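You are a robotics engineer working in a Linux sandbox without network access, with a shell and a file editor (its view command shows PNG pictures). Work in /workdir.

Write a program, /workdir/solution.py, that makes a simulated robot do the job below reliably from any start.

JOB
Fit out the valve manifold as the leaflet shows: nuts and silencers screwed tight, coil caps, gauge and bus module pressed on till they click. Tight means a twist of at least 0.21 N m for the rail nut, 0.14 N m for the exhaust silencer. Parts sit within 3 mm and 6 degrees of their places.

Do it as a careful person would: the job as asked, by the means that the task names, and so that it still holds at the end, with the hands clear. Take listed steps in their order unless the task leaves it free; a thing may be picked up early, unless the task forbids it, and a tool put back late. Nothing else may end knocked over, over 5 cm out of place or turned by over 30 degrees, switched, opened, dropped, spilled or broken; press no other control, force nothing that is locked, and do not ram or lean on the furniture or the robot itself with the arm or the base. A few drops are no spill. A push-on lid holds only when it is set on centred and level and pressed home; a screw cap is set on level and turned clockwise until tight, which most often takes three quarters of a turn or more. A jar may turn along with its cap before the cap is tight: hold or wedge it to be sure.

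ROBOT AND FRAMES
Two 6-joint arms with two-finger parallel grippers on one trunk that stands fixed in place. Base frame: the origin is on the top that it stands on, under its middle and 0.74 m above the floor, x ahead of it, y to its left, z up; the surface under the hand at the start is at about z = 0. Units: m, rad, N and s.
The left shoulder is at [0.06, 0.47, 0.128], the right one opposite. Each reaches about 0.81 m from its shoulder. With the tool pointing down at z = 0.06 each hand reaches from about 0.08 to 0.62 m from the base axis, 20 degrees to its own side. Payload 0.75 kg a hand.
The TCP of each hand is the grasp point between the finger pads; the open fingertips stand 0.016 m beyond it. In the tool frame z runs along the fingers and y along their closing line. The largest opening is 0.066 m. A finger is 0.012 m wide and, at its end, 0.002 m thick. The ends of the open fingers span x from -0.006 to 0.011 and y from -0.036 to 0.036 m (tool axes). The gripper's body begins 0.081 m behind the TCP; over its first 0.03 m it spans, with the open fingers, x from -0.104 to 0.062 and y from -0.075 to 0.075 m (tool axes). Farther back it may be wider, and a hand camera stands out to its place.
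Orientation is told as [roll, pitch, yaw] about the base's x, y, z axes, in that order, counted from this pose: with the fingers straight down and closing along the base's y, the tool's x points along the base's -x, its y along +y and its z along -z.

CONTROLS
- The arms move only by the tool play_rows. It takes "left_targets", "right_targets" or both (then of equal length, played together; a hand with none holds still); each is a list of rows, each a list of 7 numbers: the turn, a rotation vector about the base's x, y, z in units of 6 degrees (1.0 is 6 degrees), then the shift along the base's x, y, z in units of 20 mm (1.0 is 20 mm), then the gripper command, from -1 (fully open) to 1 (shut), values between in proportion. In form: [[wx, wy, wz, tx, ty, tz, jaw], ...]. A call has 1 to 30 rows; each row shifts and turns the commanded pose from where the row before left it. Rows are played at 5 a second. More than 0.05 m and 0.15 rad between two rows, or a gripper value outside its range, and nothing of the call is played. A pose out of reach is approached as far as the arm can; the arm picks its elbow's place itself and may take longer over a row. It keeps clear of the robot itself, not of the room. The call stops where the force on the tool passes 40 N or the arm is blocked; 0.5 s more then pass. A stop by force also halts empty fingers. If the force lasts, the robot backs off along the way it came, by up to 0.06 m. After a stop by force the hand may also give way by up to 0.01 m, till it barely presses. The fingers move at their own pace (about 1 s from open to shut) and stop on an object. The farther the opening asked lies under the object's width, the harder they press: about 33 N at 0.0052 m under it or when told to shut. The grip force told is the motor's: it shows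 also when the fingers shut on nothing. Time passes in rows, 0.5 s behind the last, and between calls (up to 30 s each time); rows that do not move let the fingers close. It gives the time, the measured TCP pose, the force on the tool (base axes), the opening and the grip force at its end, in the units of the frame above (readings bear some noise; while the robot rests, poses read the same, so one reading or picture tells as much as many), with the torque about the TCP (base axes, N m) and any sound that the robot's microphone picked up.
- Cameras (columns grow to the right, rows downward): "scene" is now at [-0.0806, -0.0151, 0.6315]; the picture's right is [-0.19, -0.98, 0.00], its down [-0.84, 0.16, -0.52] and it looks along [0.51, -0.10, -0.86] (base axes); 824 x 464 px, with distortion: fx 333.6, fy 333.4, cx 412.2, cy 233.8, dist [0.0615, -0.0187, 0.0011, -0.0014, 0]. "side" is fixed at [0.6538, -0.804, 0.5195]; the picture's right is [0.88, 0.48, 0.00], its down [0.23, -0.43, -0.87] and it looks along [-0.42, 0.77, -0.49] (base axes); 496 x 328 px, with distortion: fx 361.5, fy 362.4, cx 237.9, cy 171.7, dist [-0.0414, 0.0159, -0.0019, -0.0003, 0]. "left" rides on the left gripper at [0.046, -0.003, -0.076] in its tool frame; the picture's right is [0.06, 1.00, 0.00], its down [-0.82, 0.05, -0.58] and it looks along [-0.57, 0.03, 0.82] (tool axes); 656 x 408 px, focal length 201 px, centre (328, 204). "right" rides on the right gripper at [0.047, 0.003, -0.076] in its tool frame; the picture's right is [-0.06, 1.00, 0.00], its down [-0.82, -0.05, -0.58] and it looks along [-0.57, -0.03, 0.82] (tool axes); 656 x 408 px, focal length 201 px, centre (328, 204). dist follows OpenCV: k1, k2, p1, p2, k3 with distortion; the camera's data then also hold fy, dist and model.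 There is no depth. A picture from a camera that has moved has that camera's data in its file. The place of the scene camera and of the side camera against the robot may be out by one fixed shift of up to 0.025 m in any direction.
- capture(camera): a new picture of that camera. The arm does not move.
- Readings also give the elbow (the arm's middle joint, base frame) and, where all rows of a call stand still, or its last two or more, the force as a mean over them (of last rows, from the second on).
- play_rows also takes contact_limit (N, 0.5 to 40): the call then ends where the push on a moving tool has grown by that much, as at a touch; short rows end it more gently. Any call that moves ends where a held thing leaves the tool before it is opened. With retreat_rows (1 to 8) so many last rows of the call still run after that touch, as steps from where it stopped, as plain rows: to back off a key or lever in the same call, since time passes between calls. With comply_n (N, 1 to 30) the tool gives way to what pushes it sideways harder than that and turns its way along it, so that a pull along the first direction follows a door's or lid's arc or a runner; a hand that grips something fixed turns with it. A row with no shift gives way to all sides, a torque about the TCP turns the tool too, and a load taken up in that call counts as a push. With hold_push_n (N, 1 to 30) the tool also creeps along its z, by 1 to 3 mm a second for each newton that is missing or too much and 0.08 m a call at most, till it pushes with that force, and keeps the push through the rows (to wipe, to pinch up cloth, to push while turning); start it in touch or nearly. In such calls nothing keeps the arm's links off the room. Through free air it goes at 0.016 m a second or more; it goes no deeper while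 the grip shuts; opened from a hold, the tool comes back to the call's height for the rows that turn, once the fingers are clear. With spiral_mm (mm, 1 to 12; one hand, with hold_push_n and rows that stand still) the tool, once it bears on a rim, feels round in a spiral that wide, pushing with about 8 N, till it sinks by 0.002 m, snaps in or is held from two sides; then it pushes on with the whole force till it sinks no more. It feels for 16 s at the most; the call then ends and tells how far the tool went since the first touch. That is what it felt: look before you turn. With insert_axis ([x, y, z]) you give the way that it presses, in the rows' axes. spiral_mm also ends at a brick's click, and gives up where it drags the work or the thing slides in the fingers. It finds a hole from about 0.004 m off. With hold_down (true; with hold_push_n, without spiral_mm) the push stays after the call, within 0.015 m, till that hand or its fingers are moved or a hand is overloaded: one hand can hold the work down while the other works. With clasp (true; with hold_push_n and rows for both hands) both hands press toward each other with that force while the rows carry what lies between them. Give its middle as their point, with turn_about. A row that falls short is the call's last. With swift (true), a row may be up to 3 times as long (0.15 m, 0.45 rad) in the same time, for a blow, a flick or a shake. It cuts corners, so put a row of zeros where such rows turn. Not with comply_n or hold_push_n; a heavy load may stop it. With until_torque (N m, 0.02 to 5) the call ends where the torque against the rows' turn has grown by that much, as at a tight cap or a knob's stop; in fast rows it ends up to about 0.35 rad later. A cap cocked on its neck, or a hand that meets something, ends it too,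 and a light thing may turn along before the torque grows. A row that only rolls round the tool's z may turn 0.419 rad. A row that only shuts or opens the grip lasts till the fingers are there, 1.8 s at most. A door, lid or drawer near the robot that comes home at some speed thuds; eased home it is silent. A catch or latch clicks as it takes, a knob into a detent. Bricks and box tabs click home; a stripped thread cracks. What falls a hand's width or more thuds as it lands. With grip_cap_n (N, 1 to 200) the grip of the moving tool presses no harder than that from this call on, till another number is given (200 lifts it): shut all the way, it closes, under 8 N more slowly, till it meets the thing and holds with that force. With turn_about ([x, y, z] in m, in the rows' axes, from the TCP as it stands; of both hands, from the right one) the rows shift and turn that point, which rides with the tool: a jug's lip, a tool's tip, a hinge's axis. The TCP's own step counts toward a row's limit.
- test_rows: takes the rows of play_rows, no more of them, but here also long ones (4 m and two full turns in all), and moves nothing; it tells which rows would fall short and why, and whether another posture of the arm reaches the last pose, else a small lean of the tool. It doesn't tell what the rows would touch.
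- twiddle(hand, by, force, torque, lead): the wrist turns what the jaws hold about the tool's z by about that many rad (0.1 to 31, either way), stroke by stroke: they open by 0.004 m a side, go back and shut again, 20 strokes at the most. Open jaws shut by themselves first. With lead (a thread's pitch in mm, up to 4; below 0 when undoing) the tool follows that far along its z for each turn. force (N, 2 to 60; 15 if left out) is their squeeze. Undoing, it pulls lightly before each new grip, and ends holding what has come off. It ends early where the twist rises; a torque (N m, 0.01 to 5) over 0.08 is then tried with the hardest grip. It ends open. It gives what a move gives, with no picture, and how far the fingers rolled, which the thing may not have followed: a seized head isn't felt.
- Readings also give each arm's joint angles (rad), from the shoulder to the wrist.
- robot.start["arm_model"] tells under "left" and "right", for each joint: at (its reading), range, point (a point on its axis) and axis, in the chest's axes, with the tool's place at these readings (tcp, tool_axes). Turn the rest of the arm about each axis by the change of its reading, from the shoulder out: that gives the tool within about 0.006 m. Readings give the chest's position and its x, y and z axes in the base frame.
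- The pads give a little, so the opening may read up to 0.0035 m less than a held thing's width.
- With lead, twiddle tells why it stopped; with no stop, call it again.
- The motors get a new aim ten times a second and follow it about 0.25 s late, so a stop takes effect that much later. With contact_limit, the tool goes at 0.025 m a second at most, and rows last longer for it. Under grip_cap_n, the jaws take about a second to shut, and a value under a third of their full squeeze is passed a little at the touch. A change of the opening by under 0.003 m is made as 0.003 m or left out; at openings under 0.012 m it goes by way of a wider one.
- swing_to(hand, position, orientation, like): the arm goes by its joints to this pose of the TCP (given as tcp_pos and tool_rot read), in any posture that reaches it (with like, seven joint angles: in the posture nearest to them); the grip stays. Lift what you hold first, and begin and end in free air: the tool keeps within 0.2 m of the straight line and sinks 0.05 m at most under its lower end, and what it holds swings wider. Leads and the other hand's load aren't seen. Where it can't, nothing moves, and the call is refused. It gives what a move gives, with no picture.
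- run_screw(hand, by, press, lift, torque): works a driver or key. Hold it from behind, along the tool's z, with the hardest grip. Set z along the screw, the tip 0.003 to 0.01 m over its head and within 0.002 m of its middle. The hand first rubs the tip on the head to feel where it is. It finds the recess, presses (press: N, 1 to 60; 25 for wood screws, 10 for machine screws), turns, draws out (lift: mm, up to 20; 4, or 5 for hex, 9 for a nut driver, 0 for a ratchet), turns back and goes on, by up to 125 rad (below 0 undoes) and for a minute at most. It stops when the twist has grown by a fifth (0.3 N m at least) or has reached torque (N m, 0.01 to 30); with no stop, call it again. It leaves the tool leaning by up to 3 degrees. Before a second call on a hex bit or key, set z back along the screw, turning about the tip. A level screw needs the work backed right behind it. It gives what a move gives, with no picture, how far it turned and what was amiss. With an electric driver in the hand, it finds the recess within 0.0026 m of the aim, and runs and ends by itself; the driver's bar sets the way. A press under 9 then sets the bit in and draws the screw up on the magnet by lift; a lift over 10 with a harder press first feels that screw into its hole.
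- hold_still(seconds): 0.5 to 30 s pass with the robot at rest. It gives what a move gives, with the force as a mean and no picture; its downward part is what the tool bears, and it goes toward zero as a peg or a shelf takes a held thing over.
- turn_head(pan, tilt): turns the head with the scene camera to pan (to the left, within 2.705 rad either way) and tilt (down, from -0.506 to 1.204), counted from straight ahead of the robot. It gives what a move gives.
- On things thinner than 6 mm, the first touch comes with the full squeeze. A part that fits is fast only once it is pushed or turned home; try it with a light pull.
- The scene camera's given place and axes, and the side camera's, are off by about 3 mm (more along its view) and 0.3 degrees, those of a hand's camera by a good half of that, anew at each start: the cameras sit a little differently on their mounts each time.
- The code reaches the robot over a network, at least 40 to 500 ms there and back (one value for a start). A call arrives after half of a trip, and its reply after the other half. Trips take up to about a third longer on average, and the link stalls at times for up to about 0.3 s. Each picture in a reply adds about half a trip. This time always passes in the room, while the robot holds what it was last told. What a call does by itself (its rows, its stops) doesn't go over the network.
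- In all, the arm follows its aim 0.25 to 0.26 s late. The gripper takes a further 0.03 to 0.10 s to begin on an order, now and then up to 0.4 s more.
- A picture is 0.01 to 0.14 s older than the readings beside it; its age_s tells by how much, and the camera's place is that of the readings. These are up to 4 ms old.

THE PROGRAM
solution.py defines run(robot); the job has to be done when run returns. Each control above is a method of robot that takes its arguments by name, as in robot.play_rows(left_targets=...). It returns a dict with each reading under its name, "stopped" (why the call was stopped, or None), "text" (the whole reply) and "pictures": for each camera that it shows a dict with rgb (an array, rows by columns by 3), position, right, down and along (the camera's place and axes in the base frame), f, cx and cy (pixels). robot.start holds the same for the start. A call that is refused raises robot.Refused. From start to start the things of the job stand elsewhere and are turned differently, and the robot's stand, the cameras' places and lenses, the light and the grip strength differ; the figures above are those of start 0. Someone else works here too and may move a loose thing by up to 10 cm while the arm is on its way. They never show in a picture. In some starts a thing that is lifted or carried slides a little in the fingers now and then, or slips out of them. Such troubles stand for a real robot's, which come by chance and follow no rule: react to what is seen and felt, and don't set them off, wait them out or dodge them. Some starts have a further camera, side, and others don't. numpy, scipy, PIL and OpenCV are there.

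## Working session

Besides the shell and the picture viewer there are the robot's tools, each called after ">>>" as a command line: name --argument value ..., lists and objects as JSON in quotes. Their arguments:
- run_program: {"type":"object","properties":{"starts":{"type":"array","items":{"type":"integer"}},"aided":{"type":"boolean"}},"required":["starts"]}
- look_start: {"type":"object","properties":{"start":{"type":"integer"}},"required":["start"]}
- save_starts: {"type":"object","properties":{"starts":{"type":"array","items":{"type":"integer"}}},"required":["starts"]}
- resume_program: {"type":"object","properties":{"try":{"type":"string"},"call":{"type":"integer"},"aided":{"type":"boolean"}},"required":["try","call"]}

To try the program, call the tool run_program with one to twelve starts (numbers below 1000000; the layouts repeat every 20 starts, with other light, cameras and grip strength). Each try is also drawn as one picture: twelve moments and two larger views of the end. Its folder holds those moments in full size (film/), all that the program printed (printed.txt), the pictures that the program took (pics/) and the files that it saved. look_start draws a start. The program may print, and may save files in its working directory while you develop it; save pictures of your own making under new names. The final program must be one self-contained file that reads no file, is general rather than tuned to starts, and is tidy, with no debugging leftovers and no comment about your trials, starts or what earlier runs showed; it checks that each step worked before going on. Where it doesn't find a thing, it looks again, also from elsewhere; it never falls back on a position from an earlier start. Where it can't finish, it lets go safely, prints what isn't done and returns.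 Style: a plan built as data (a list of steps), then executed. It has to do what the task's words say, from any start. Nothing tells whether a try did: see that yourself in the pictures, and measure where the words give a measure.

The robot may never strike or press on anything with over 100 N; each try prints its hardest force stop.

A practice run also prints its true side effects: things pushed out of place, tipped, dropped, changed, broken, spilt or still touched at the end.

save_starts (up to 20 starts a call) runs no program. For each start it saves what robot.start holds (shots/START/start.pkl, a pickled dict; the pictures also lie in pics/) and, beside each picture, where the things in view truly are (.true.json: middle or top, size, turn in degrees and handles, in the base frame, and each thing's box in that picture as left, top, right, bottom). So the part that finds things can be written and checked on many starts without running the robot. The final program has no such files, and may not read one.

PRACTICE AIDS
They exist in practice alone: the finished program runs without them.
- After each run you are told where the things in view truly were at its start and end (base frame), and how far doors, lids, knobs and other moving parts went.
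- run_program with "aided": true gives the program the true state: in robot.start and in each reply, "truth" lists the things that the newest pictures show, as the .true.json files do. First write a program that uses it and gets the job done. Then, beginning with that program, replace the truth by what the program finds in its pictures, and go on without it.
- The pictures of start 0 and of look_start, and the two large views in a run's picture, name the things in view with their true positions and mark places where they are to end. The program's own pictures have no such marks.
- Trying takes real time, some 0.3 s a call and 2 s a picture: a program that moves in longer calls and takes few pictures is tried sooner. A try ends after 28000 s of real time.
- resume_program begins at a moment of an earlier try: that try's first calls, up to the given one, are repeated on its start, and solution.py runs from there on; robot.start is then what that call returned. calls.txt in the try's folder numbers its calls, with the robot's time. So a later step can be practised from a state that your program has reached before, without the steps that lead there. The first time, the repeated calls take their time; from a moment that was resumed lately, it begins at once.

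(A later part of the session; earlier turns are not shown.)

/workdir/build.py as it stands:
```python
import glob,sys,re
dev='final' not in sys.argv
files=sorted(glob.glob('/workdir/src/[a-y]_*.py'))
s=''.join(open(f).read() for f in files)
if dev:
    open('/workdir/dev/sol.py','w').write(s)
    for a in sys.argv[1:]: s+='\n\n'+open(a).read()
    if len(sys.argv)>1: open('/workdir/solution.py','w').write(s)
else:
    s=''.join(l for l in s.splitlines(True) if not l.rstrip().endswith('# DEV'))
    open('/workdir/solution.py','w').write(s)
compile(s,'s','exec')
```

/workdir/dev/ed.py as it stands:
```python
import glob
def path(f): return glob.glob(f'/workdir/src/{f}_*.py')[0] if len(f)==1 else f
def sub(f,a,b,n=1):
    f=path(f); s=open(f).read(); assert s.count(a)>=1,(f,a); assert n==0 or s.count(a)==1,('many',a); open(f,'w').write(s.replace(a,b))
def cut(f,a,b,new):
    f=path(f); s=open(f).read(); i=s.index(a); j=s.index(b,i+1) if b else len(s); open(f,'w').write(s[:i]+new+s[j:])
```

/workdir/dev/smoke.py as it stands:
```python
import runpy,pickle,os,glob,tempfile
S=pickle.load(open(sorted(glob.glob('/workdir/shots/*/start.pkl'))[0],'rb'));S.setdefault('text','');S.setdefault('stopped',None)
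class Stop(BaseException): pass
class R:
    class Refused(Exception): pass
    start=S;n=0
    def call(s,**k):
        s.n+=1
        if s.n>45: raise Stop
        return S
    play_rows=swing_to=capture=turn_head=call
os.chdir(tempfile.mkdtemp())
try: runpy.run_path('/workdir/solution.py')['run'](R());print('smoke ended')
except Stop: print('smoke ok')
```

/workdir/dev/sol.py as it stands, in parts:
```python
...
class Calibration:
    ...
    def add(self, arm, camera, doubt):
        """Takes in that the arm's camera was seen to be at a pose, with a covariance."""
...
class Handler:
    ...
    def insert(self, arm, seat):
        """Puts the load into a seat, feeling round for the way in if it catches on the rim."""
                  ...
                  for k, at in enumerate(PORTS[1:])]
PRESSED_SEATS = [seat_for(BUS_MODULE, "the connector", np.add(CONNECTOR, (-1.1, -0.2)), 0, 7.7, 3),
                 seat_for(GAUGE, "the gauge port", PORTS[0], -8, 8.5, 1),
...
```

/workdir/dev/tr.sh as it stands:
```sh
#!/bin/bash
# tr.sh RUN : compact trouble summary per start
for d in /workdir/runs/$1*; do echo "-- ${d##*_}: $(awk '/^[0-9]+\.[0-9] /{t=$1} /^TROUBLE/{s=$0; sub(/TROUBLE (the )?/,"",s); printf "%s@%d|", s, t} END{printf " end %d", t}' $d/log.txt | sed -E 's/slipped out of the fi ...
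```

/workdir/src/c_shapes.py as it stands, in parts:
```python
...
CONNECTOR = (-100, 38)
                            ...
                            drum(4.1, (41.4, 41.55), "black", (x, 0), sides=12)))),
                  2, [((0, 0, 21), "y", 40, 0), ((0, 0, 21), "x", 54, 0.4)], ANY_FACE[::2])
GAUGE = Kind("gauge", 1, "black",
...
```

```bash
cd /workdir && cat src/i_handling.py
```

```text
# ------------------------------------------------------------------------------------ handling

class Handler:
    """Moves the arms about the bench: to look, to pick parts up and to bring them somewhere."""

    HEADROOM = 0.108
    # Calibration views of the manifold: (mm along it, distance, roll, tilt out, tilt aside).
    VIEWS = ((80, 0.24, -55, 5, 0), (70, 0.19, -140, 10, 0), (90, 0.19, -40, 0, 20),
             (50, 0.19, 40, 25, 0), (80, 0.19, 125, 10, -15))

    def __init__(self, robot):
        self.robot = robot
        self.arms = [Arm(robot, name) for name in SHOULDERS]
        self.bench = None

    def get_bearings(self):
        """Finds the manifold, calibrates both arms against it and surveys the table."""
        for arm in self.arms:
            arm.follow(arm.route(arm.tool, self.parking(arm), 0.2))
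        data = capture(self.robot, "scene")
        manifold = find_manifold(Picture(data))
        if manifold is None:
            raise Trouble("the manifold is not in sight")
        self.bench = bench = Bench(self.arms, manifold, find_leaflet(Picture(data), manifold))
        for arm in self.arms:
            arm.elbow_room = 0.17 + manifold[1, 3] * np.sign(arm.shoulder[1])
            self.tour(arm, self.VIEWS)
        picture = bench.overview(capture(self.robot, "scene"))
        bench.leaflet = inverse(bench.manifold) @ find_leaflet(picture, bench.manifold)
        bench.survey(picture)

    def tour(self, arm, views):
        """Pictures of the manifold from several sides; each improves the arm's calibration."""
        side, pictures = np.sign(arm.shoulder[1]), []
        for along, distance, roll, *tilt in views:
            target = apply(self.bench.manifold, [-side * along * MM, 0, DECK * MM])
            T = arm.viewpoint(target, distance, side * roll * DEG, np.array(tilt) * DEG)
            self.travel(arm, arm.eased(raised(T, max(0.125 - T[2, 3], 0))))
            arm.set_jaw(WIDEST)
            pictures.append(self.bench.look(arm))
        self.park(arm)
        return pictures

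    @staticmethod
    def parking(arm):
        return pose(DOWNWARD, arm.shoulder * [1, 0.95, 0] + [0.3, 0, 0.25])

    def park(self, arm):
        if norm(arm.tool[:3, 3] - self.parking(arm)[:3, 3]) > 0.05:
            self.travel(arm, self.parking(arm))

    def make_room(self, arm):
        for other in self.arms:
            if other is not arm and not other.load:
                self.park(other)

    def stand_clear(self):
        for arm in self.arms if self.bench else ():
            self.park(arm)

    def in_the_way_of(self, arm):
        """What an arm has to keep clear of; the other arm makes room unless it holds something."""
        placed = self.bench.obstacles()
        for other in self.arms:
            if other is not arm and other.load:
                placed += other.body() + [(HAND_ROOM, other.tool),
                                          (other.load.kind.shape, other.tool @ other.hold)]
        return placed

    def travel(self, arm, goal):
        """Takes a hand, with its load, over everything on the table to a pose."""
        if norm(goal - self.parking(arm)) > 0:
            self.make_room(arm)
        start, placed = arm.tool, self.in_the_way_of(arm)
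        load = apply(arm.hold, arm.load.kind.shape.corners) if arm.load else HAND_POINTS[:6]
        height = self.HEADROOM + max(-(load @ T[2, :3]).min() for T in (start, goal))

        def gap(path):
            return min(min(hand_gap(T, arm.jaw, placed), gap_to(apply(T, load), placed))
                       for T in path)

        wanted = min(12 * MM, gap([start, goal]) - 2 * MM)
        ways = [arm.route(start, goal, height + extra, inset)
                for extra in (0, 0.08) for inset in (0, 0.12)]
        if norm(twist_between(start, goal) / np.repeat([1.0, 0.05], 3)) < 1:
            ways.insert(0, arm.sweep(start, goal))
        clear = (way for way in ways if gap(way) > wanted and arm.passes(way))
        if not arm.follow(next(clear, None) or max(ways, key=gap)):
            arm.relax()
            raise Trouble(f"the {arm.name} arm was stopped on its way")

    def view(self, target, distance=0.17):
        """A picture of a point from the free hand that gets there more easily, or None."""
        def effort(option):
            arm, T, tilt = option
            return arm.strain(T) + abs(tilt) / 30 + 0.1 * norm(T - arm.tool)

        options = [(arm, arm.viewpoint(target, distance, roll * DEG, (tilt * DEG, 0)), tilt)
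                   for arm in self.arms if not arm.load for roll in range(-120, 121, 60)
                   for tilt in range(-30, 61, 15)]
        for arm, T, _ in sorted(options, key=effort):
            if (arm.strain(T) < 1 and hand_gap(T, WIDEST, self.in_the_way_of(arm)) > 0.025
                    and arm.can_work_at(T)):
                self.travel(arm, T)
                arm.set_jaw(WIDEST)
                return self.bench.look(arm)
        return None

    def survey_near(self, target, distance=0.17):
        picture = self.view(target, distance)
        if picture:
            self.bench.survey(picture, within=1.5 * distance)

    def survey_all(self, camera):
        self.stand_clear()
        self.bench.survey(self.bench.overview(capture(self.robot, camera)))

    def survey_deck(self):
        """Looks whether the rail has come to lie along the manifold."""
        pictures = [picture for arm in self.arms for picture in self.tour(arm, self.VIEWS[::4])]
        T = find_rail_on(self.bench.manifold, pictures, self.bench.placed())
        if T is not None:
            self.bench.parts.append(Part(RAIL, T, self.bench.CLOSE))
            log('  found on deck', T[:3, 3] / MM, 'lean %.0f' % (lean(T) / DEG), truth_near(RAIL.name, T[:3, 3]))  # DEV

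    def surveys(self, kind):
        """Surveys one place after another, the likeliest first, and pauses after each."""
        bench = self.bench
        last = bench.manifold[:3, 3]
        if kind is RAIL and kind in bench.upset:
            yield self.survey_deck()
        for part in [part for part in bench.ruled_out if part.kind is kind][-1:]:
            last = part.middle * [1, 1, 0]
            yield self.survey_near(last, 0.23)
        for camera in sorted({"scene", "side"} & set(self.robot.start["pictures"])):
            yield self.survey_all(camera)
        for part in bench.loose():
            if part.kind.colour in lookalikes(kind.colour) and part.seen_from > bench.CLOSE:
                yield self.survey_near(part.middle)
        grid = np.mgrid[-0.48:0.49:0.16, -0.18:0.19:0.18, 0:1].reshape(3, -1).T
        for target in sorted(apply(bench.manifold, grid), key=lambda point: norm(point - last)):
            yield self.survey_near(target, 0.23)

    def search(self, kind):
        """Looks about till all parts of a kind are known; those that turn up are seen from near."""
        bench, known = self.bench, list(self.bench.parts)
        for _ in self.surveys(kind) if bench.missing(kind) else ():
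            for part in bench.loose(kind):
                if part not in known and part.seen_from > bench.CLOSE:
                    self.survey_near(part.middle)
            if not bench.missing(kind):
                return

    def choose(self, seat):
        """The loose part that is best taken to a seat, and the first grasp of it."""
        bench = self.bench
        self.search(seat.kind)

        def effort(planner):
            grasp, middle = planner.grasp(planner.part.pose, [seat]), planner.part.middle
            on_deck = gap_to(middle[None], bench.placed()[:1]) < 0.03 and middle[2] > DECK * MM
            return not on_deck, grasp.cost if grasp else np.inf

        planners = [Planner(bench, part) for part in bench.loose(seat.kind)]
        for planner in sorted(planners, key=effort):
            grasp = planner.first_move(seat)
            if grasp:
                log('  choose', grasp.arm.name, 'cost %.1f' % grasp.cost, grasp.seat.name, planner.part.pose[:3, 3] / MM, 'slant %.0f' % (180 - lean(grasp.pick) / DEG))  # DEV
                return planner.part, grasp
        for part in bench.loose(seat.kind):
            bench.forget(part)
        raise Trouble(f"no {seat.kind.name} was found that can be gripped")

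    def approach(self, part, grasp):
        """Brings a hand over a part and has a close look; gives the grasp as it then has to be."""
        bench, name = self.bench, part.kind.name
        for looks in range(5):
            arm = grasp.arm
            over = arm.hover(grasp.pick)
            miss = twist_between(arm.tool, over)
            if looks and norm(miss[3:]) < 0.015 and norm(miss[:3]) < 0.3:
                return grasp
            self.travel(arm, over)
            arm.set_jaw(max(grasp.pick_opening, 0.05))
            part.seen_from = 1.0
            bench.survey(bench.look(arm), within=0.22)
            if part in bench.parts and part.seen_from > bench.CLOSE:
                self.survey_near(part.middle)
            if part not in bench.parts:
                raise Trouble(f"the {name} is not where it was")
            grasp = Planner(bench, part).grasp(part.pose, [grasp.seat])
            if grasp is None:
                raise Trouble(f"the {name} can't be gripped as planned")
        raise Trouble(f"the {name} can't be made out")

    def pick(self, part, grasp):
        """Picks a part up; gives the grasp that was used."""
        grasp = self.approach(part, grasp)
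        arm, over = grasp.arm, grasp.arm.tool
        arm.set_jaw(grasp.pick_opening)
        arm.settle(raised(grasp.pick, min(0.026, over[2, 3] - grasp.pick[2, 3])), 1.5 * MM)
        if not arm.settle(grasp.pick, 0.9 * MM):
            arm.settle(grasp.pick, 1.6 * MM, tries=2)
        log('  pick miss', twist_between(grasp.pick, arm.tool)[3:] / MM, 'cost %.1f' % grasp.cost)  # DEV
        miss = apply(inverse(arm.tool), grasp.pick[:3, 3])
        if norm(miss) < 4 * MM:
            arm.set_jaw(0)
            if abs(arm.opening + 1.5 * MM - grasp.width) < 5 * MM:
                arm.load, arm.hold = part, shift(*miss * [1, 0, 1]) @ grasp.hold
                return grasp
            arm.set_jaw(grasp.pick_opening)
        arm.move(over)
        part.missed_from += (grasp.pick,)
        self.bench.upset.add(part.kind)
        if part.kind is RAIL:
            self.bench.forget(part)
        raise Trouble(f"the fingers missed the {part.kind.name}")

    def level_rail(self, arm):
        """Lifts the rail's lower end, since the rail jams on a stud if it goes up aslant."""
        low, high = sorted(apply(arm.tool @ arm.hold, RAIL_ENDS), key=lambda end: end[2])
        if high[2] - low[2] > 8 * MM:
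            turn = rot_between(unit(low - high), unit((low - high) * [1, 1, 0]))
            arm.move(nudge(np.r_[rotvec(turn), 0, 0, 0], high) @ arm.tool, 4 * MM)

    def sight_rail(self, arm):
        """Has the other hand look at an end of the rail, which the holding hand sees badly."""
        T = arm.tool @ arm.hold
        end = max(RAIL_ENDS, key=lambda end: norm(apply(T, end) - arm.shoulder))
        picture = self.view(apply(T, 1.2 * end)) or self.view(apply(T, 1.5 * end))
        if picture:
            freedom = np.kron(np.eye(2), T[:3, :3]) @ leeway((0.3, 0.3, 0.2), (5, 0.3, 0.7))
            others = self.bench.placed() + arm.body()
            fits = [refine(picture, RAIL.shape, T @ shift(x * MM), others, freedom)
                    for x in range(-20, 21, 4)]
            score, seen = max(fits, key=lambda fit: fit[0])
            log('  sight', np.array([f[0] for f in fits]) * 100, off(seen, T), truth_near(RAIL.name, T[:3, 3]), seen[:3, 3] / MM)  # DEV
            keep(picture, self.bench, arm)  # DEV
            if score > 0.6:
                arm.hold = inverse(arm.tool) @ seen
        self.make_room(arm)

    def lower(self, arm, seat):
        """Brings the load over a seat and lowers it till it rests on something."""
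        bench, shape = self.bench, seat.kind.shape
        foot = shape.corners[shape.corners[:, 2] < MM]

        def at(height):
            return raised(bench.goal(seat), height) @ inverse(arm.hold)

        def look():
            picture = bench.look(arm)
            if seat.dial:
                log('  needle', off(by_needle(picture, arm.tool @ arm.hold), arm.tool @ arm.hold))  # DEV
                arm.hold = inverse(arm.tool) @ by_needle(picture, arm.tool @ arm.hold)
            blocked = hand_gap(at(0), arm.opening, bench.obstacles()) < -3 * MM
            if blocked or arm.strain(at(seat.entry)) > 1.5:
                raise Trouble(f"the {seat.kind.name} has shifted too far in the fingers")

        def miss():
            return apply(arm.tool @ arm.hold, foot) - apply(bench.goal(seat), foot)

        if seat.kind is RAIL:
            self.level_rail(arm)
        self.travel(arm, arm.eased(at(seat.entry + 18 * MM)))
        for height in (12, 7):
            look()
            self.travel(arm, at(seat.entry + height * MM))
        look()
        if seat.kind is RAIL and seat.entry:
            self.sight_rail(arm)
        for height in np.geomspace(4, 1.2, 6 if seat.entry else 1):
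            arm.move(at(seat.entry + height * MM))
            if norm(miss()[:, :2], axis=1).max() < 0.4 * MM + shape.radius / 400:
                break
        log('  hover', off(arm.tool @ arm.hold, bench.goal(seat)), 'slant %.0f' % (180 - lean(arm.tool) / DEG))  # DEV
        count = 2 + int((seat.entry - seat.rest) / (3 * MM))
        for height in np.linspace(seat.entry - MM, seat.rest - 2 * MM, count):
            moved = arm.move(at(height), free=False)
            log('   down', off(arm.tool @ arm.hold, bench.goal(seat)), 'to %.1f' % (height / MM))  # DEV
            if not moved or miss()[:, 2].mean() > height + 3 * MM:
                break

    def is_in(self, arm, seat):
        """Looks whether the load has gone into a seat."""
        self.bench.look(arm, touching=True)
        log('  lowered', seat.kind.name, self.bench.sits(seat, arm.tool @ arm.hold), off(arm.tool @ arm.hold, self.bench.goal(seat)), truth_near(seat.kind.name, arm.tool[:3, 3]))  # DEV
        return self.bench.sits(seat, arm.tool @ arm.hold)

    def insert(self, arm, seat):
        """Puts the load into a seat, feeling round for the way in if it catches on the rim."""
        clicks = arm.clicks
        for width in (0, 3, 4, 0, 6, 8):
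            self.lower(arm, seat)
            if not seat.entry or arm.clicks > clicks or self.is_in(arm, seat):
                return
            if width:
                arm.play([arm.row()] * 2, hold_push_n=6, spiral_mm=width, insert_axis=[0, 0, -1])
                if arm.clicks > clicks or self.is_in(arm, seat):
                    return
            arm.relax()
        raise Trouble(f"the {seat.kind.name} does not go into {seat.name}")

    def withdraw(self, arm, opening):
        """Opens the fingers and lifts them clear."""
        arm.load = None
        arm.relax()
        arm.set_jaw(opening)
        near = raised(arm.tool, 0.02)
        arm.follow(straight(arm.tool, near, 0.01) + straight(near, arm.eased(raised(near, 0.025))))

    def let_go(self, arm, opening):
        """Leaves the load where it is and looks how it has come to rest."""
        part, part.pose = arm.load, arm.tool @ arm.hold
        part.moves += 1
        self.withdraw(arm, opening)
        picture = self.bench.look(arm)
        if not self.bench.locate(picture, part):
            self.bench.check(picture, part)

    def recover(self):
        """Frees both hands after some trouble."""
        for arm in self.arms:
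            if arm.dropped:
                arm.dropped.pose = arm.tool @ arm.hold
                self.bench.forget(arm.dropped)
                self.bench.upset.add(arm.dropped.kind)
                arm.dropped = None
                arm.relax()
                arm.move(arm.eased(raised(arm.tool, 0.04)))
            elif arm.load:
                seat, opening = Planner(self.bench, arm.load).spare_seat(arm)
                self.insert(arm, seat)
                self.let_go(arm, opening)
```

```bash
cd /workdir && cat > /tmp/e.py <<'EOF'
import sys; sys.path.insert(0,'dev')
from ed import *
sub('k','np.add(CONNECTOR, (-1.1, -0.2)), 0, 7.7, 3),','np.add(CONNECTOR, (-0.5, -0.2)), 0, 10, 5),')
sub('c','[((0, 0, 21), "y", 40, 0), ((0, 0, 21), "x", 54, 0.4)]','[((0, 0, 20), "y", 41, 0), ((0, 0, 20), "x", 54, 0.4)]')
EOF
python /tmp/e.py; grep -n "def sits" -A22 src/g_bench.py; grep -n "CONNECTOR" src/*.py; python build.py final && python dev/lint.py; python build.py dev/trace.py && python dev/smoke.py
```

```text
79:    def sits(self, seat, T):
80-        """Whether a part at T rests in a seat."""
81-        aside, above, turned = misfit(seat.kind, T, self.goal(seat))
82-        slack = 3 * MM + seat.kind.shape.radius / 50
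83-        return aside < slack and above < seat.rest + 2.7 * MM and turned < 7 * DEG
84-
85-    def forget(self, part):
86-        self.parts.remove(part)
87-        self.ruled_out.append(part)
88-
89-    def locate(self, picture, part, freedom=leeway(3, 3)):
90-        """Corrects the pose of a part that may be tilted; tells whether it is there."""
91-        others = picture.behind_or_before(part.kind.shape, part.pose, self.placed(but=part))
92-        score, T = refine(picture, part.kind.shape, part.pose, others, freedom)
93-        log('  locate', part.kind.name, '%.2f' % score, off(T, part.pose), truth_near(part.kind.name, T[:3, 3]))  # DEV
94-        if score > 0.5:
95-            part.pose = T
96-        return score > 0.5
97-
98-    def look(self, arm, touching=False):
99-        """A picture from a hand, which also tells where the hand is and how it holds its load."""
100-        picture = arm.picture(self.placed())
101-        if arm.load:
src/c_shapes.py:9:CONNECTOR = (-100, 38)
src/c_shapes.py:20:              block(both(16.8, CONNECTOR[0]), both(6.8, CONNECTOR[1]), above(0, 7.7), "black")]
src/k_plan.py:17:PRESSED_SEATS = [seat_for(BUS_MODULE, "the connector", np.add(CONNECTOR, (-0.5, -0.2)), 0, 10, 5),
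unused globals []
unknown attrs ['Refused', 'capture', 'equations', 'neighbors', 'play_rows', 'simplices', 'start', 'swing_to', 'test_rows']
unused attrs []
long lines []
smoke ok
```

>>> run_program --starts '[184,188,189,191,197,187,192,180,182,183,185,186]' --aided true

```text
start 184: the program ran to its end; ended at 1262 s after 1226 calls; force stops 0; side effects: none; picture: runs/030_start184/film.png
truly, at the start (base frame, m): blue valve middle [0.18, 0.017, 0.019], turned 4.0 degrees; green valve middle [0.367, 0.278, 0.019], turned 113.0 degrees; blue valve middle [0.475, 0.245, 0.019], turned -163.0 degrees; blanking plate middle [0.504, 0.355, 0.017], turned -88.0 degrees; green valve middle [0.234, 0.217, 0.019], turned -3.0 degrees; blue valve middle [0.498, 0.12, 0.019], turned 114.0 degrees; clamp rail middle [0.443, -0.072, 0.006], turned -82.0 degrees; coil cap middle [0.464, -0.398, 0.013], turned 35.0 degrees; coil cap middle [0.232, -0.329, 0.013], turned -1.0 degrees; coil cap middle [0.247, -0.221, 0.013], turned -176.0 degrees; coil cap middle [0.371, -0.409, 0.013], turned 146.0 degrees; coil cap middle [0.194, -0.069, 0.013], turned 111.0 degrees; rail nut middle [0.124, 0.304, 0.008], turned -125.0 degrees; rail nut middle [0.319, 0.35, 0.008], turned 126.0 degrees; exhaust silencer middle [0.622, -0.284, 0.024], turned 171.0 degrees; exhaust silencer middle [0.362, -0.362, 0.024], turned 98.0 degrees
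truly, at the end (base frame, m): blue valve middle [0.315, 0.017, 0.047], turned -90.0 degrees; green valve middle [0.315, -0.051, 0.047], turned -90.0 degrees; blue valve middle [0.315, 0.085, 0.047], turned -90.0 degrees; blanking plate middle [0.315, -0.017, 0.045], turned -90.0 degrees; green valve middle [0.315, 0.051, 0.047], turned -90.0 degrees; blue valve middle [0.315, -0.085, 0.047], turned -90.0 degrees; clamp rail middle [0.302, 0.0, 0.068], turned -90.0 degrees; coil cap middle [0.33, 0.017, 0.071], turned 0.0 degrees; coil cap middle [0.33, -0.085, 0.071], turned -1.0 degrees; coil cap middle [0.33, 0.051, 0.071], turned -89.0 degrees; coil cap middle [0.33, -0.051, 0.071], turned 90.0 degrees; coil cap middle [0.33, 0.085, 0.071], turned 0.0 degrees; rail nut middle [0.302, -0.122, 0.082], turned -25.0 degrees; rail nut middle [0.302, 0.122, 0.082], turned 51.0 degrees; exhaust silencer middle [0.377, -0.11, 0.043], turned -42.0 degrees; exhaust silencer middle [0.377, -0.045, 0.043], turned 151.0 degrees
The manifold is fitted out.

start 188: the program ran to its end; ended at 1386 s after 1566 calls; force stops 1, the hardest at 50 N; side effects: none; picture: runs/030_start188/film.png
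truly, at the start (base frame, m): blue valve middle [0.343, 0.363, 0.019], turned -36.0 degrees; green valve middle [0.097, 0.315, 0.019], turned 142.0 degrees; blue valve middle [0.101, 0.091, 0.019], turned 174.0 degrees; blanking plate middle [0.093, 0.22, 0.017], turned 146.0 degrees; green valve middle [0.189, 0.042, 0.019], turned -25.0 degrees; blue valve middle [0.268, 0.191, 0.019], turned -173.0 degrees; clamp rail middle [0.515, -0.041, 0.006], turned 84.0 degrees; coil cap middle [0.183, -0.536, 0.013], turned 10.0 degrees; coil cap middle [0.436, -0.348, 0.013], turned 148.0 degrees; coil cap middle [0.306, -0.312, 0.013], turned 58.0 degrees; coil cap middle [0.191, -0.094, 0.013], turned -40.0 degrees; coil cap middle [0.318, -0.385, 0.013], turned -17.0 degrees; rail nut middle [0.433, -0.006, 0.008], turned 53.0 degrees; rail nut middle [0.517, 0.193, 0.008], turned 9.0 degrees; exhaust silencer middle [0.364, -0.602, 0.024], turned -4.0 degrees; exhaust silencer middle [0.219, -0.361, 0.024], turned -139.0 degrees
truly, at the end (base frame, m): blue valve middle [0.315, -0.015, 0.047], turned -90.0 degrees; green valve middle [0.315, -0.151, 0.047], turned -90.0 degrees; blue valve middle [0.315, -0.083, 0.047], turned -90.0 degrees; blanking plate middle [0.315, -0.117, 0.045], turned -90.0 degrees; green valve middle [0.315, -0.049, 0.047], turned -90.0 degrees; blue valve middle [0.315, -0.185, 0.047], turned -90.0 degrees; clamp rail middle [0.303, -0.1, 0.068], turned 90.0 degrees; coil cap middle [0.33, -0.151, 0.071], turned 179.0 degrees; coil cap middle [0.33, -0.185, 0.071], turned 0.0 degrees; coil cap middle [0.33, -0.083, 0.071], turned -1.0 degrees; coil cap middle [0.33, -0.015, 0.071], turned 180.0 degrees; coil cap middle [0.33,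 -0.049, 0.071], turned 0.0 degrees; rail nut middle [0.302, -0.222, 0.082], turned 73.0 degrees; rail nut middle [0.302, 0.022, 0.082], turned -41.0 degrees; exhaust silencer middle [0.377, -0.145, 0.043], turned 17.0 degrees; exhaust silencer middle [0.377, -0.21, 0.043], turned -151.0 degrees
set on blue valve (station 1): the blue valve is not where it was
The manifold is fitted out.

start 189: the program ran to its end; ended at 1851 s after 1221 calls; force stops 2, the hardest at 45 N; side effects: none; picture: runs/030_start189/film.png
truly, at the start (base frame, m): blue valve middle [0.588, 0.506, 0.019], turned 161.0 degrees; green valve middle [0.339, 0.313, 0.019], turned -34.0 degrees; blue valve middle [0.225, 0.539, 0.019], turned -67.0 degrees; blanking plate middle [0.489, 0.499, 0.017], turned -157.0 degrees; green valve middle [0.274, 0.314, 0.019], turned -104.0 degrees; blue valve middle [0.386, 0.421, 0.019], turned 11.0 degrees; clamp rail middle [0.49, -0.121, 0.006], turned 69.0 degrees; coil cap middle [0.437, 0.058, 0.013], turned 63.0 degrees; coil cap middle [0.235, -0.108, 0.013], turned 161.0 degrees; coil cap middle [0.18, -0.092, 0.013], turned -139.0 degrees; coil cap middle [0.324, -0.238, 0.013], turned 91.0 degrees; coil cap middle [0.079, -0.159, 0.013], turned 155.0 degrees; rail nut middle [0.45, 0.308, 0.008], turned -23.0 degrees; rail nut middle [0.146, 0.236, 0.008], turned -161.0 degrees; exhaust silencer middle [0.461, 0.187, 0.024], turned -116.0 degrees; exhaust silencer middle [0.32, -0.085, 0.024], turned 0.0 degrees
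truly, at the end (base frame, m): blue valve middle [0.315, 0.117, 0.047], turned -89.0 degrees; green valve middle [0.315, 0.151, 0.047], turned -90.0 degrees; blue valve middle [0.315, 0.015, 0.047], turned -90.0 degrees; blanking plate middle [0.315, 0.083, 0.045], turned -90.0 degrees; green valve middle [0.315, 0.049, 0.047], turned -91.0 degrees; blue valve middle [0.315, 0.185, 0.047], turned -90.0 degrees; clamp rail middle [0.302, 0.1, 0.068], turned 90.0 degrees; coil cap middle [0.33, 0.151, 0.071], turned 90.0 degrees; coil cap middle [0.33, 0.117, 0.071], turned -180.0 degrees; coil cap middle [0.33, 0.185, 0.071], turned 90.0 degrees; coil cap middle [0.33, 0.049, 0.071], turned -179.0 degrees; coil cap middle [0.33, 0.015, 0.071], turned 90.0 degrees; rail nut middle [0.302, 0.222, 0.082], turned -124.0 degrees; rail nut middle [0.302, -0.022, 0.082], turned 78.0 degrees; exhaust silencer middle [0.377, 0.055, 0.043], turned 151.0 degrees; exhaust silencer middle [0.377, -0.01, 0.043], turned 35.0 degrees
inspect blue valve (station 1): the green valve does not sit right on station 2
The manifold is fitted out.

start 191: the program ran to its end; ended at 1725 s after 1431 calls; force stops 0; side effects: none; picture: runs/030_start191/film.png
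truly, at the start (base frame, m): blue valve middle [0.165, 0.192, 0.019], turned 126.0 degrees; green valve middle [0.214, -0.036, 0.019], turned 151.0 degrees; blue valve middle [0.261, 0.14, 0.019], turned 50.0 degrees; blanking plate middle [0.433, 0.219, 0.017], turned -9.0 degrees; green valve middle [0.199, 0.302, 0.019], turned -59.0 degrees; blue valve middle [0.175, 0.1, 0.019], turned -130.0 degrees; clamp rail middle [0.47, -0.227, 0.006], turned -82.0 degrees; coil cap middle [0.571, -0.323, 0.013], turned -161.0 degrees; coil cap middle [0.241, -0.108, 0.013], turned -118.0 degrees; coil cap middle [0.29, -0.357, 0.013], turned -26.0 degrees; coil cap middle [0.024, -0.299, 0.013], turned -96.0 degrees; coil cap middle [0.292, -0.452, 0.013], turned -38.0 degrees; rail nut middle [0.316, 0.202, 0.008], turned 29.0 degrees; rail nut middle [0.571, 0.251, 0.008], turned 59.0 degrees; exhaust silencer middle [0.464, -0.464, 0.024], turned 65.0 degrees; exhaust silencer middle [0.228, -0.402, 0.024], turned -126.0 degrees
truly, at the end (base frame, m): blue valve middle [0.315, -0.185, 0.047], turned -90.0 degrees; green valve middle [0.315, -0.049, 0.047], turned -91.0 degrees; blue valve middle [0.315, -0.015, 0.047], turned -90.0 degrees; blanking plate middle [0.315, -0.117, 0.045], turned -90.0 degrees; green valve middle [0.315, -0.151, 0.047], turned -90.0 degrees; blue valve middle [0.315, -0.083, 0.047], turned -91.0 degrees; clamp rail middle [0.303, -0.1, 0.068], turned -90.0 degrees; coil cap middle [0.33, -0.083, 0.071], turned -89.0 degrees; coil cap middle [0.33, -0.185, 0.071], turned 0.0 degrees; coil cap middle [0.33, -0.049, 0.071], turned 0.0 degrees; coil cap middle [0.33, -0.151, 0.071], turned 180.0 degrees; coil cap middle [0.33,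 -0.015, 0.071], turned -90.0 degrees; rail nut middle [0.302, 0.022, 0.082], turned -42.0 degrees; rail nut middle [0.302, -0.222, 0.082], turned -167.0 degrees; exhaust silencer middle [0.377, -0.145, 0.043], turned 79.0 degrees; exhaust silencer middle [0.377, -0.21, 0.043], turned -132.0 degrees
The manifold is fitted out.

start 197: the program ran to its end; ended at 1237 s after 1116 calls; force stops 1, the hardest at 40 N; side effects: none; picture: runs/030_start197/film.png
truly, at the start (base frame, m): blue valve middle [0.135, 0.213, 0.019], turned 175.0 degrees; green valve middle [0.205, 0.209, 0.019], turned -146.0 degrees; blue valve middle [0.252, 0.309, 0.019], turned -19.0 degrees; blanking plate middle [0.448, -0.068, 0.017], turned -10.0 degrees; green valve middle [0.414, 0.413, 0.019], turned 155.0 degrees; blue valve middle [0.196, 0.124, 0.019], turned 99.0 degrees; clamp rail middle [0.385, 0.155, 0.006], turned 90.0 degrees; coil cap middle [0.125, -0.212, 0.013], turned 120.0 degrees; coil cap middle [0.204, -0.173, 0.013], turned 60.0 degrees; coil cap middle [0.251, -0.451, 0.013], turned -176.0 degrees; coil cap middle [0.187, -0.405, 0.013], turned 178.0 degrees; coil cap middle [0.288, -0.355, 0.013], turned 17.0 degrees; rail nut middle [0.148, -0.018, 0.008], turned 154.0 degrees; rail nut middle [0.585, 0.242, 0.008], turned 176.0 degrees; exhaust silencer middle [0.308, -0.281, 0.024], turned -113.0 degrees; exhaust silencer middle [0.45, -0.164, 0.024], turned 41.0 degrees
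truly, at the end (base frame, m): blue valve middle [0.265, -0.135, 0.047], turned -90.0 degrees; green valve middle [0.265, 0.001, 0.047], turned -90.0 degrees; blue valve middle [0.265, -0.033, 0.047], turned -90.0 degrees; blanking plate middle [0.265, -0.067, 0.045], turned -90.0 degrees; green valve middle [0.265, -0.101, 0.047], turned -90.0 degrees; blue valve middle [0.265, 0.035, 0.047], turned -90.0 degrees; clamp rail middle [0.252, -0.05, 0.068], turned 90.0 degrees; coil cap middle [0.28, 0.001, 0.071], turned 89.0 degrees; coil cap middle [0.28, -0.135, 0.071], turned 180.0 degrees; coil cap middle [0.28, -0.033, 0.071], turned 180.0 degrees; coil cap middle [0.28, -0.101, 0.071], turned 180.0 degrees; coil cap middle [0.28, 0.035, 0.071], turned 89.0 degrees; rail nut middle [0.252, 0.072, 0.082], turned 170.0 degrees; rail nut middle [0.252, -0.172, 0.082], turned 46.0 degrees; exhaust silencer middle [0.327, -0.095, 0.043], turned -74.0 degrees; exhaust silencer middle [0.327, -0.16, 0.043], turned -94.0 degrees
press on bus module (the connector): the bus module is not where it was
The manifold is fitted out.

start 187: the program ran to its end; ended at 1267 s after 1164 calls; force stops 0; side effects: none; picture: runs/030_start187/film.png
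truly, at the start (base frame, m): blue valve middle [0.591, 0.283, 0.019], turned 12.0 degrees; green valve middle [0.252, 0.364, 0.019], turned 145.0 degrees; blue valve middle [0.251, 0.426, 0.019], turned -82.0 degrees; blanking plate middle [0.264, 0.261, 0.017], turned 140.0 degrees; green valve middle [0.446, 0.311, 0.019], turned 139.0 degrees; blue valve middle [0.091, 0.288, 0.019], turned -153.0 degrees; clamp rail middle [0.468, 0.047, 0.006], turned -96.0 degrees; coil cap middle [0.185, -0.209, 0.013], turned 57.0 degrees; coil cap middle [0.358, -0.246, 0.013], turned 138.0 degrees; coil cap middle [0.238, -0.155, 0.013], turned 39.0 degrees; coil cap middle [0.254, -0.258, 0.013], turned -60.0 degrees; coil cap middle [0.348, -0.333, 0.013], turned -13.0 degrees; rail nut middle [0.26, 0.201, 0.008], turned -69.0 degrees; rail nut middle [0.328, 0.428, 0.008], turned 61.0 degrees; exhaust silencer middle [0.447, -0.313, 0.024], turned -77.0 degrees; exhaust silencer middle [0.238, -0.417, 0.024], turned -146.0 degrees
truly, at the end (base frame, m): blue valve middle [0.315, 0.017, 0.047], turned -90.0 degrees; green valve middle [0.315, -0.051, 0.047], turned -90.0 degrees; blue valve middle [0.315, 0.085, 0.047], turned -90.0 degrees; blanking plate middle [0.315, -0.017, 0.045], turned -90.0 degrees; green valve middle [0.315, 0.051, 0.047], turned -91.0 degrees; blue valve middle [0.315, -0.085, 0.047], turned -90.0 degrees; clamp rail middle [0.302, 0.0, 0.068], turned -90.0 degrees; coil cap middle [0.33, -0.051, 0.071], turned 0.0 degrees; coil cap middle [0.33, -0.085, 0.071], turned 180.0 degrees; coil cap middle [0.33, 0.085, 0.071], turned -90.0 degrees; coil cap middle [0.33, 0.017, 0.071], turned 180.0 degrees; coil cap middle [0.33, 0.051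, 0.071], turned 90.0 degrees; rail nut middle [0.302, 0.122, 0.082], turned -80.0 degrees; rail nut middle [0.302, -0.122, 0.082], turned 120.0 degrees; exhaust silencer middle [0.377, -0.045, 0.043], turned -31.0 degrees; exhaust silencer middle [0.377, -0.11, 0.043], turned 96.0 degrees
The manifold is fitted out.

start 192: the program ran to its end; ended at 1428 s after 1168 calls; force stops 0; side effects: none; picture: runs/030_start192/film.png
truly, at the start (base frame, m): blue valve middle [0.354, 0.221, 0.019], turned 18.0 degrees; green valve middle [0.419, 0.256, 0.019], turned 101.0 degrees; blue valve middle [0.267, 0.314, 0.019], turned 175.0 degrees; blanking plate middle [0.177, 0.102, 0.017], turned 163.0 degrees; green valve middle [0.496, 0.387, 0.019], turned -82.0 degrees; blue valve middle [0.392, 0.327, 0.019], turned -95.0 degrees; clamp rail middle [0.466, 0.029, 0.006], turned -72.0 degrees; coil cap middle [0.408, -0.224, 0.013], turned 155.0 degrees; coil cap middle [0.089, -0.178, 0.013], turned 2.0 degrees; coil cap middle [0.234, -0.283, 0.013], turned -62.0 degrees; coil cap middle [0.484, -0.156, 0.013], turned -39.0 degrees; coil cap middle [0.108, -0.133, 0.013], turned 53.0 degrees; rail nut middle [0.04, 0.212, 0.008], turned 86.0 degrees; rail nut middle [0.554, 0.252, 0.008], turned -135.0 degrees; exhaust silencer middle [0.205, -0.144, 0.024], turned 118.0 degrees; exhaust silencer middle [0.02, -0.271, 0.024], turned -129.0 degrees
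truly, at the end (base frame, m): blue valve middle [0.265, -0.085, 0.047], turned -90.0 degrees; green valve middle [0.265, -0.051, 0.047], turned -89.0 degrees; blue valve middle [0.265, 0.017, 0.047], turned -90.0 degrees; blanking plate middle [0.265, -0.017, 0.045], turned -90.0 degrees; green valve middle [0.265, 0.051, 0.047], turned -90.0 degrees; blue valve middle [0.265, 0.085, 0.047], turned -90.0 degrees; clamp rail middle [0.253, 0.0, 0.068], turned -90.0 degrees; coil cap middle [0.28, 0.051, 0.071], turned -90.0 degrees; coil cap middle [0.28, 0.017, 0.071], turned -91.0 degrees; coil cap middle [0.28, -0.051, 0.071], turned -91.0 degrees; coil cap middle [0.28, -0.085, 0.071], turned 179.0 degrees; coil cap middle [0.28, 0.085, 0.071], turned 0.0 degrees; rail nut middle [0.252, 0.122, 0.082], turned 80.0 degrees; rail nut middle [0.252, -0.122, 0.082], turned 153.0 degrees; exhaust silencer middle [0.327, -0.045, 0.043], turned 152.0 degrees; exhaust silencer middle [0.327, -0.11, 0.043], turned 150.0 degrees
The manifold is fitted out.

start 180: the program ran to its end; ended at 1332 s after 1453 calls; force stops 0; side effects: none; picture: runs/030_start180/film.png
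truly, at the start (base frame, m): blue valve middle [0.396, 0.154, 0.019], turned -156.0 degrees; green valve middle [0.152, 0.025, 0.019], turned 64.0 degrees; blue valve middle [0.129, 0.171, 0.019], turned -66.0 degrees; blanking plate middle [0.158, 0.34, 0.017], turned -28.0 degrees; green valve middle [0.217, 0.048, 0.019], turned -21.0 degrees; blue valve middle [0.304, 0.198, 0.019], turned -111.0 degrees; clamp rail middle [0.43, -0.163, 0.006], turned -87.0 degrees; coil cap middle [0.246, -0.396, 0.013], turned -30.0 degrees; coil cap middle [0.113, -0.357, 0.013], turned -103.0 degrees; coil cap middle [0.226, -0.224, 0.013], turned 50.0 degrees; coil cap middle [0.233, -0.034, 0.013], turned -165.0 degrees; coil cap middle [0.206, -0.398, 0.013], turned -24.0 degrees; rail nut middle [0.374, 0.228, 0.008], turned 166.0 degrees; rail nut middle [0.472, 0.067, 0.008], turned -10.0 degrees; exhaust silencer middle [0.342, -0.322, 0.024], turned -80.0 degrees; exhaust silencer middle [0.292, -0.507, 0.024], turned -31.0 degrees
truly, at the end (base frame, m): blue valve middle [0.315, -0.185, 0.047], turned -90.0 degrees; green valve middle [0.315, -0.151, 0.047], turned -90.0 degrees; blue valve middle [0.315, -0.015, 0.047], turned -90.0 degrees; blanking plate middle [0.315, -0.117, 0.045], turned -90.0 degrees; green valve middle [0.315, -0.049, 0.047], turned -90.0 degrees; blue valve middle [0.315, -0.083, 0.047], turned -90.0 degrees; clamp rail middle [0.303, -0.099, 0.068], turned -90.0 degrees; coil cap middle [0.33, -0.083, 0.071], turned -90.0 degrees; coil cap middle [0.33, -0.185, 0.071], turned -179.0 degrees; coil cap middle [0.33, -0.015, 0.071], turned -90.0 degrees; coil cap middle [0.33, -0.049, 0.071], turned 180.0 degrees; coil cap middle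 [0.33, -0.151, 0.071], turned -90.0 degrees; rail nut middle [0.302, 0.022, 0.082], turned 156.0 degrees; rail nut middle [0.302, -0.222, 0.082], turned -87.0 degrees; exhaust silencer middle [0.377, -0.145, 0.043], turned -39.0 degrees; exhaust silencer middle [0.377, -0.21, 0.043], turned -103.0 degrees
The manifold is fitted out.

start 182: the program ran to its end; ended at 1307 s after 1123 calls; force stops 1, the hardest at 40 N; side effects: none; picture: runs/030_start182/film.png
truly, at the start (base frame, m): blue valve middle [0.233, 0.151, 0.019], turned -148.0 degrees; green valve middle [0.246, 0.373, 0.019], turned 130.0 degrees; blue valve middle [-0.007, 0.132, 0.019], turned -87.0 degrees; blanking plate middle [0.108, 0.174, 0.017], turned -77.0 degrees; green valve middle [0.356, 0.269, 0.019], turned -20.0 degrees; blue valve middle [0.338, 0.166, 0.019], turned -127.0 degrees; clamp rail middle [0.426, -0.08, 0.006], turned 92.0 degrees; coil cap middle [0.272, -0.236, 0.013], turned -85.0 degrees; coil cap middle [0.171, -0.096, 0.013], turned 106.0 degrees; coil cap middle [0.518, -0.361, 0.013], turned -101.0 degrees; coil cap middle [0.468, -0.114, 0.013], turned -151.0 degrees; coil cap middle [0.399, -0.245, 0.013], turned 60.0 degrees; rail nut middle [0.129, 0.025, 0.008], turned -61.0 degrees; rail nut middle [0.384, 0.092, 0.008], turned 141.0 degrees; exhaust silencer middle [0.118, -0.347, 0.024], turned 17.0 degrees; exhaust silencer middle [0.479, -0.206, 0.024], turned 72.0 degrees
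truly, at the end (base frame, m): blue valve middle [0.265, -0.135, 0.047], turned -90.0 degrees; green valve middle [0.265, -0.101, 0.047], turned -90.0 degrees; blue valve middle [0.265, -0.033, 0.047], turned -90.0 degrees; blanking plate middle [0.265, -0.067, 0.045], turned -90.0 degrees; green valve middle [0.265, 0.001, 0.047], turned -90.0 degrees; blue valve middle [0.265, 0.035, 0.047], turned -90.0 degrees; clamp rail middle [0.253, -0.05, 0.068], turned 90.0 degrees; coil cap middle [0.28, 0.001, 0.071], turned -90.0 degrees; coil cap middle [0.28, 0.035, 0.071], turned 0.0 degrees; coil cap middle [0.28, -0.033, 0.071], turned -91.0 degrees; coil cap middle [0.28, -0.135, 0.071], turned 89.0 degrees; coil cap middle [0.28, -0.101, 0.071], turned 89.0 degrees; rail nut middle [0.252, -0.172, 0.082], turned -96.0 degrees; rail nut middle [0.252, 0.072, 0.082], turned 73.0 degrees; exhaust silencer middle [0.327, -0.16, 0.043], turned 12.0 degrees; exhaust silencer middle [0.327, -0.095, 0.043], turned 153.0 degrees
The manifold is fitted out.

start 183: the program ran to its end; ended at 1282 s after 1090 calls; force stops 0; side effects: none; picture: runs/030_start183/film.png
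truly, at the start (base frame, m): blue valve middle [0.13, -0.028, 0.019], turned -140.0 degrees; green valve middle [0.47, 0.143, 0.019], turned 168.0 degrees; blue valve middle [0.31, 0.238, 0.019], turned 15.0 degrees; blanking plate middle [0.423, 0.36, 0.017], turned -79.0 degrees; green valve middle [0.251, 0.245, 0.019], turned 174.0 degrees; blue valve middle [0.416, 0.234, 0.019], turned 92.0 degrees; clamp rail middle [0.419, 0.053, 0.006], turned -93.0 degrees; coil cap middle [0.454, -0.212, 0.013], turned -100.0 degrees; coil cap middle [0.185, -0.108, 0.013], turned -1.0 degrees; coil cap middle [0.262, -0.29, 0.013], turned 60.0 degrees; coil cap middle [0.039, -0.301, 0.013], turned 127.0 degrees; coil cap middle [0.376, -0.062, 0.013], turned -123.0 degrees; rail nut middle [0.132, 0.113, 0.008], turned -173.0 degrees; rail nut middle [0.052, 0.143, 0.008], turned 33.0 degrees; exhaust silencer middle [0.122, -0.212, 0.024], turned -50.0 degrees; exhaust silencer middle [0.213, -0.328, 0.024], turned 140.0 degrees
truly, at the end (base frame, m): blue valve middle [0.265, 0.085, 0.047], turned -89.0 degrees; green valve middle [0.265, -0.051, 0.047], turned -89.0 degrees; blue valve middle [0.265, 0.017, 0.047], turned -90.0 degrees; blanking plate middle [0.265, -0.017, 0.045], turned -90.0 degrees; green valve middle [0.265, 0.051, 0.047], turned -90.0 degrees; blue valve middle [0.265, -0.085, 0.047], turned -90.0 degrees; clamp rail middle [0.252, 0.0, 0.068], turned -90.0 degrees; coil cap middle [0.28, 0.051, 0.071], turned 0.0 degrees; coil cap middle [0.28, 0.085, 0.071], turned -90.0 degrees; coil cap middle [0.28, 0.017, 0.071], turned 0.0 degrees; coil cap middle [0.28, -0.051, 0.071], turned 0.0 degrees; coil cap middle [0.28, -0.085, 0.071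], turned -91.0 degrees; rail nut middle [0.252, 0.122, 0.082], turned -168.0 degrees; rail nut middle [0.252, -0.122, 0.082], turned -31.0 degrees; exhaust silencer middle [0.327, -0.045, 0.043], turned -10.0 degrees; exhaust silencer middle [0.327, -0.11, 0.043], turned 19.0 degrees
The manifold is fitted out.

start 185: the program ran to its end; ended at 1687 s after 1210 calls; force stops 1, the hardest at 47 N; side effects: none; picture: runs/030_start185/film.png
truly, at the start (base frame, m): blue valve middle [0.34, 0.506, 0.019], turned 72.0 degrees; green valve middle [0.447, 0.319, 0.019], turned -45.0 degrees; blue valve middle [0.328, 0.57, 0.019], turned -154.0 degrees; blanking plate middle [0.446, 0.212, 0.017], turned 44.0 degrees; green valve middle [0.152, 0.157, 0.019], turned -60.0 degrees; blue valve middle [0.161, 0.296, 0.019], turned 98.0 degrees; clamp rail middle [0.448, 0.021, 0.006], turned -94.0 degrees; coil cap middle [0.247, -0.182, 0.013], turned -108.0 degrees; coil cap middle [0.396, -0.204, 0.013], turned -10.0 degrees; coil cap middle [0.16, -0.215, 0.013], turned 96.0 degrees; coil cap middle [0.219, -0.258, 0.013], turned 39.0 degrees; coil cap middle [0.28, -0.223, 0.013], turned -9.0 degrees; rail nut middle [0.427, 0.384, 0.008], turned -77.0 degrees; rail nut middle [0.362, 0.435, 0.008], turned 79.0 degrees; exhaust silencer middle [0.124, 0.004, 0.024], turned 136.0 degrees; exhaust silencer middle [0.385, -0.069, 0.024], turned 145.0 degrees
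truly, at the end (base frame, m): blue valve middle [0.265, 0.117, 0.047], turned -90.0 degrees; green valve middle [0.265, 0.151, 0.047], turned -90.0 degrees; blue valve middle [0.265, 0.185, 0.047], turned -90.0 degrees; blanking plate middle [0.265, 0.083, 0.045], turned -90.0 degrees; green valve middle [0.265, 0.049, 0.047], turned -90.0 degrees; blue valve middle [0.265, 0.015, 0.047], turned -90.0 degrees; clamp rail middle [0.252, 0.1, 0.068], turned -90.0 degrees; coil cap middle [0.28, 0.151, 0.071], turned -91.0 degrees; coil cap middle [0.28, 0.049, 0.071], turned 0.0 degrees; coil cap middle [0.28, 0.185, 0.071], turned 1.0 degrees; coil cap middle [0.28, 0.015, 0.071], turned 0.0 degrees; coil cap middle [0.28, 0.117, 0.071], turned 91.0 degrees; rail nut middle [0.252, -0.022, 0.082], turned 154.0 degrees; rail nut middle [0.252, 0.222, 0.082], turned 151.0 degrees; exhaust silencer middle [0.327, 0.055, 0.043], turned 15.0 degrees; exhaust silencer middle [0.327, -0.01, 0.043], turned -148.0 degrees
The manifold is fitted out.

start 186: the program ran to its end; ended at 1211 s after 1139 calls; force stops 0; side effects: none; picture: runs/030_start186/film.png
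truly, at the start (base frame, m): blue valve middle [0.554, 0.316, 0.019], turned -56.0 degrees; green valve middle [0.279, 0.454, 0.019], turned 82.0 degrees; blue valve middle [0.363, 0.26, 0.019], turned -87.0 degrees; blanking plate middle [0.191, 0.336, 0.017], turned -12.0 degrees; green valve middle [0.641, 0.375, 0.019], turned -91.0 degrees; blue valve middle [0.3, 0.33, 0.019], turned -67.0 degrees; clamp rail middle [0.442, -0.006, 0.006], turned -84.0 degrees; coil cap middle [0.339, -0.277, 0.013], turned 170.0 degrees; coil cap middle [0.25, -0.014, 0.013], turned 136.0 degrees; coil cap middle [0.364, -0.17, 0.013], turned -125.0 degrees; coil cap middle [0.152, -0.279, 0.013], turned 4.0 degrees; coil cap middle [0.084, -0.118, 0.013], turned -30.0 degrees; rail nut middle [0.498, 0.189, 0.008], turned -116.0 degrees; rail nut middle [0.228, 0.131, 0.008], turned -176.0 degrees; exhaust silencer middle [0.227, -0.237, 0.024], turned -75.0 degrees; exhaust silencer middle [0.183, 0.044, 0.024], turned 3.0 degrees
truly, at the end (base frame, m): blue valve middle [0.315, -0.035, 0.047], turned -90.0 degrees; green valve middle [0.315, 0.101, 0.047], turned -90.0 degrees; blue valve middle [0.315, 0.135, 0.047], turned -90.0 degrees; blanking plate middle [0.315, 0.033, 0.045], turned -91.0 degrees; green valve middle [0.315, -0.001, 0.047], turned -90.0 degrees; blue valve middle [0.315, 0.067, 0.047], turned -90.0 degrees; clamp rail middle [0.303, 0.05, 0.068], turned -90.0 degrees; coil cap middle [0.33, 0.101, 0.071], turned 0.0 degrees; coil cap middle [0.33, -0.035, 0.071], turned -179.0 degrees; coil cap middle [0.33, -0.001, 0.071], turned -90.0 degrees; coil cap middle [0.33, 0.067, 0.071], turned -90.0 degrees; coil cap middle [0.33, 0.135,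 0.071], turned -90.0 degrees; rail nut middle [0.302, -0.072, 0.082], turned 153.0 degrees; rail nut middle [0.302, 0.172, 0.082], turned 101.0 degrees; exhaust silencer middle [0.377, -0.06, 0.043], turned -11.0 degrees; exhaust silencer middle [0.377, 0.005, 0.043], turned -147.0 degrees
set on blanking plate (station 4): the blanking plate slipped out of the fingers
The manifold is fitted out.
```

```bash
cd /workdir && mkdir -p bak/src030 && cp src/* bak/src030/ && dev/tr.sh 030 2>&1 | cut -c1-170 | head -90; cat dev/st.sh dev/f.sh
```

```text
-- start180:  end 1331 The manifold is fitted out.
-- start182:  end 1306 The manifold is fitted out.
-- start183:  end 1282 The manifold is fitted out.
-- start184:  end 1261 The manifold is fitted out.
-- start185:  end 1686 The manifold is fitted out.
-- start186: plate SLIP@174| end 1211 The manifold is fitted out.
-- start187:  end 1266 The manifold is fitted out.
-- start188: blue valve gone@78| end 1386 The manifold is fitted out.
-- start189: green valve does not sit right on station 2@365| end 1850 The manifold is fitted out.
-- start191:  end 1725 The manifold is fitted out.
-- start192:  end 1427 The manifold is fitted out.
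-- start197: bus gone@943| end 1237 The manifold is fitted out.
#!/bin/bash
# st.sh START 'step pattern' nth(first) count [include-regex] : show parts of a step's log
d=$(ls -d /workdir/runs/*_start$1 | tail -1)
awk -v p="$2" -v a=$3 -v n=$4 '/=====/{on=0; if(index($0,p)){c++; on=(c>=a&&c<a+n)}} on' $d/log.txt | grep -E "${5:-.}" | sed -E 's/ +/ /g; s/\[ /[/g; s/ cpu [0-9]+//; s/stops so far.*//' | cut -c1-${6:-130}
f () 
{ 
    dev/st.sh $1 "$2" $3 $4 "found|check $5|TROUBLE|choose|lowered|locate $5|confirm|stopped|pic [0-9]" 130 | sed -E 's/ moved \[[^]]*\]//; s/ r\[.*t\[[^]]*\]//; s/([0-9])\.[0-9]?([] ])/\1\2/g; s/(coil cap|gauge|bus module) //; s/ None//' | awk '/pic [0-9]/{p=$2; next} /check.*d=0\.[3-9]/{next} {print p, $0}'
}
```

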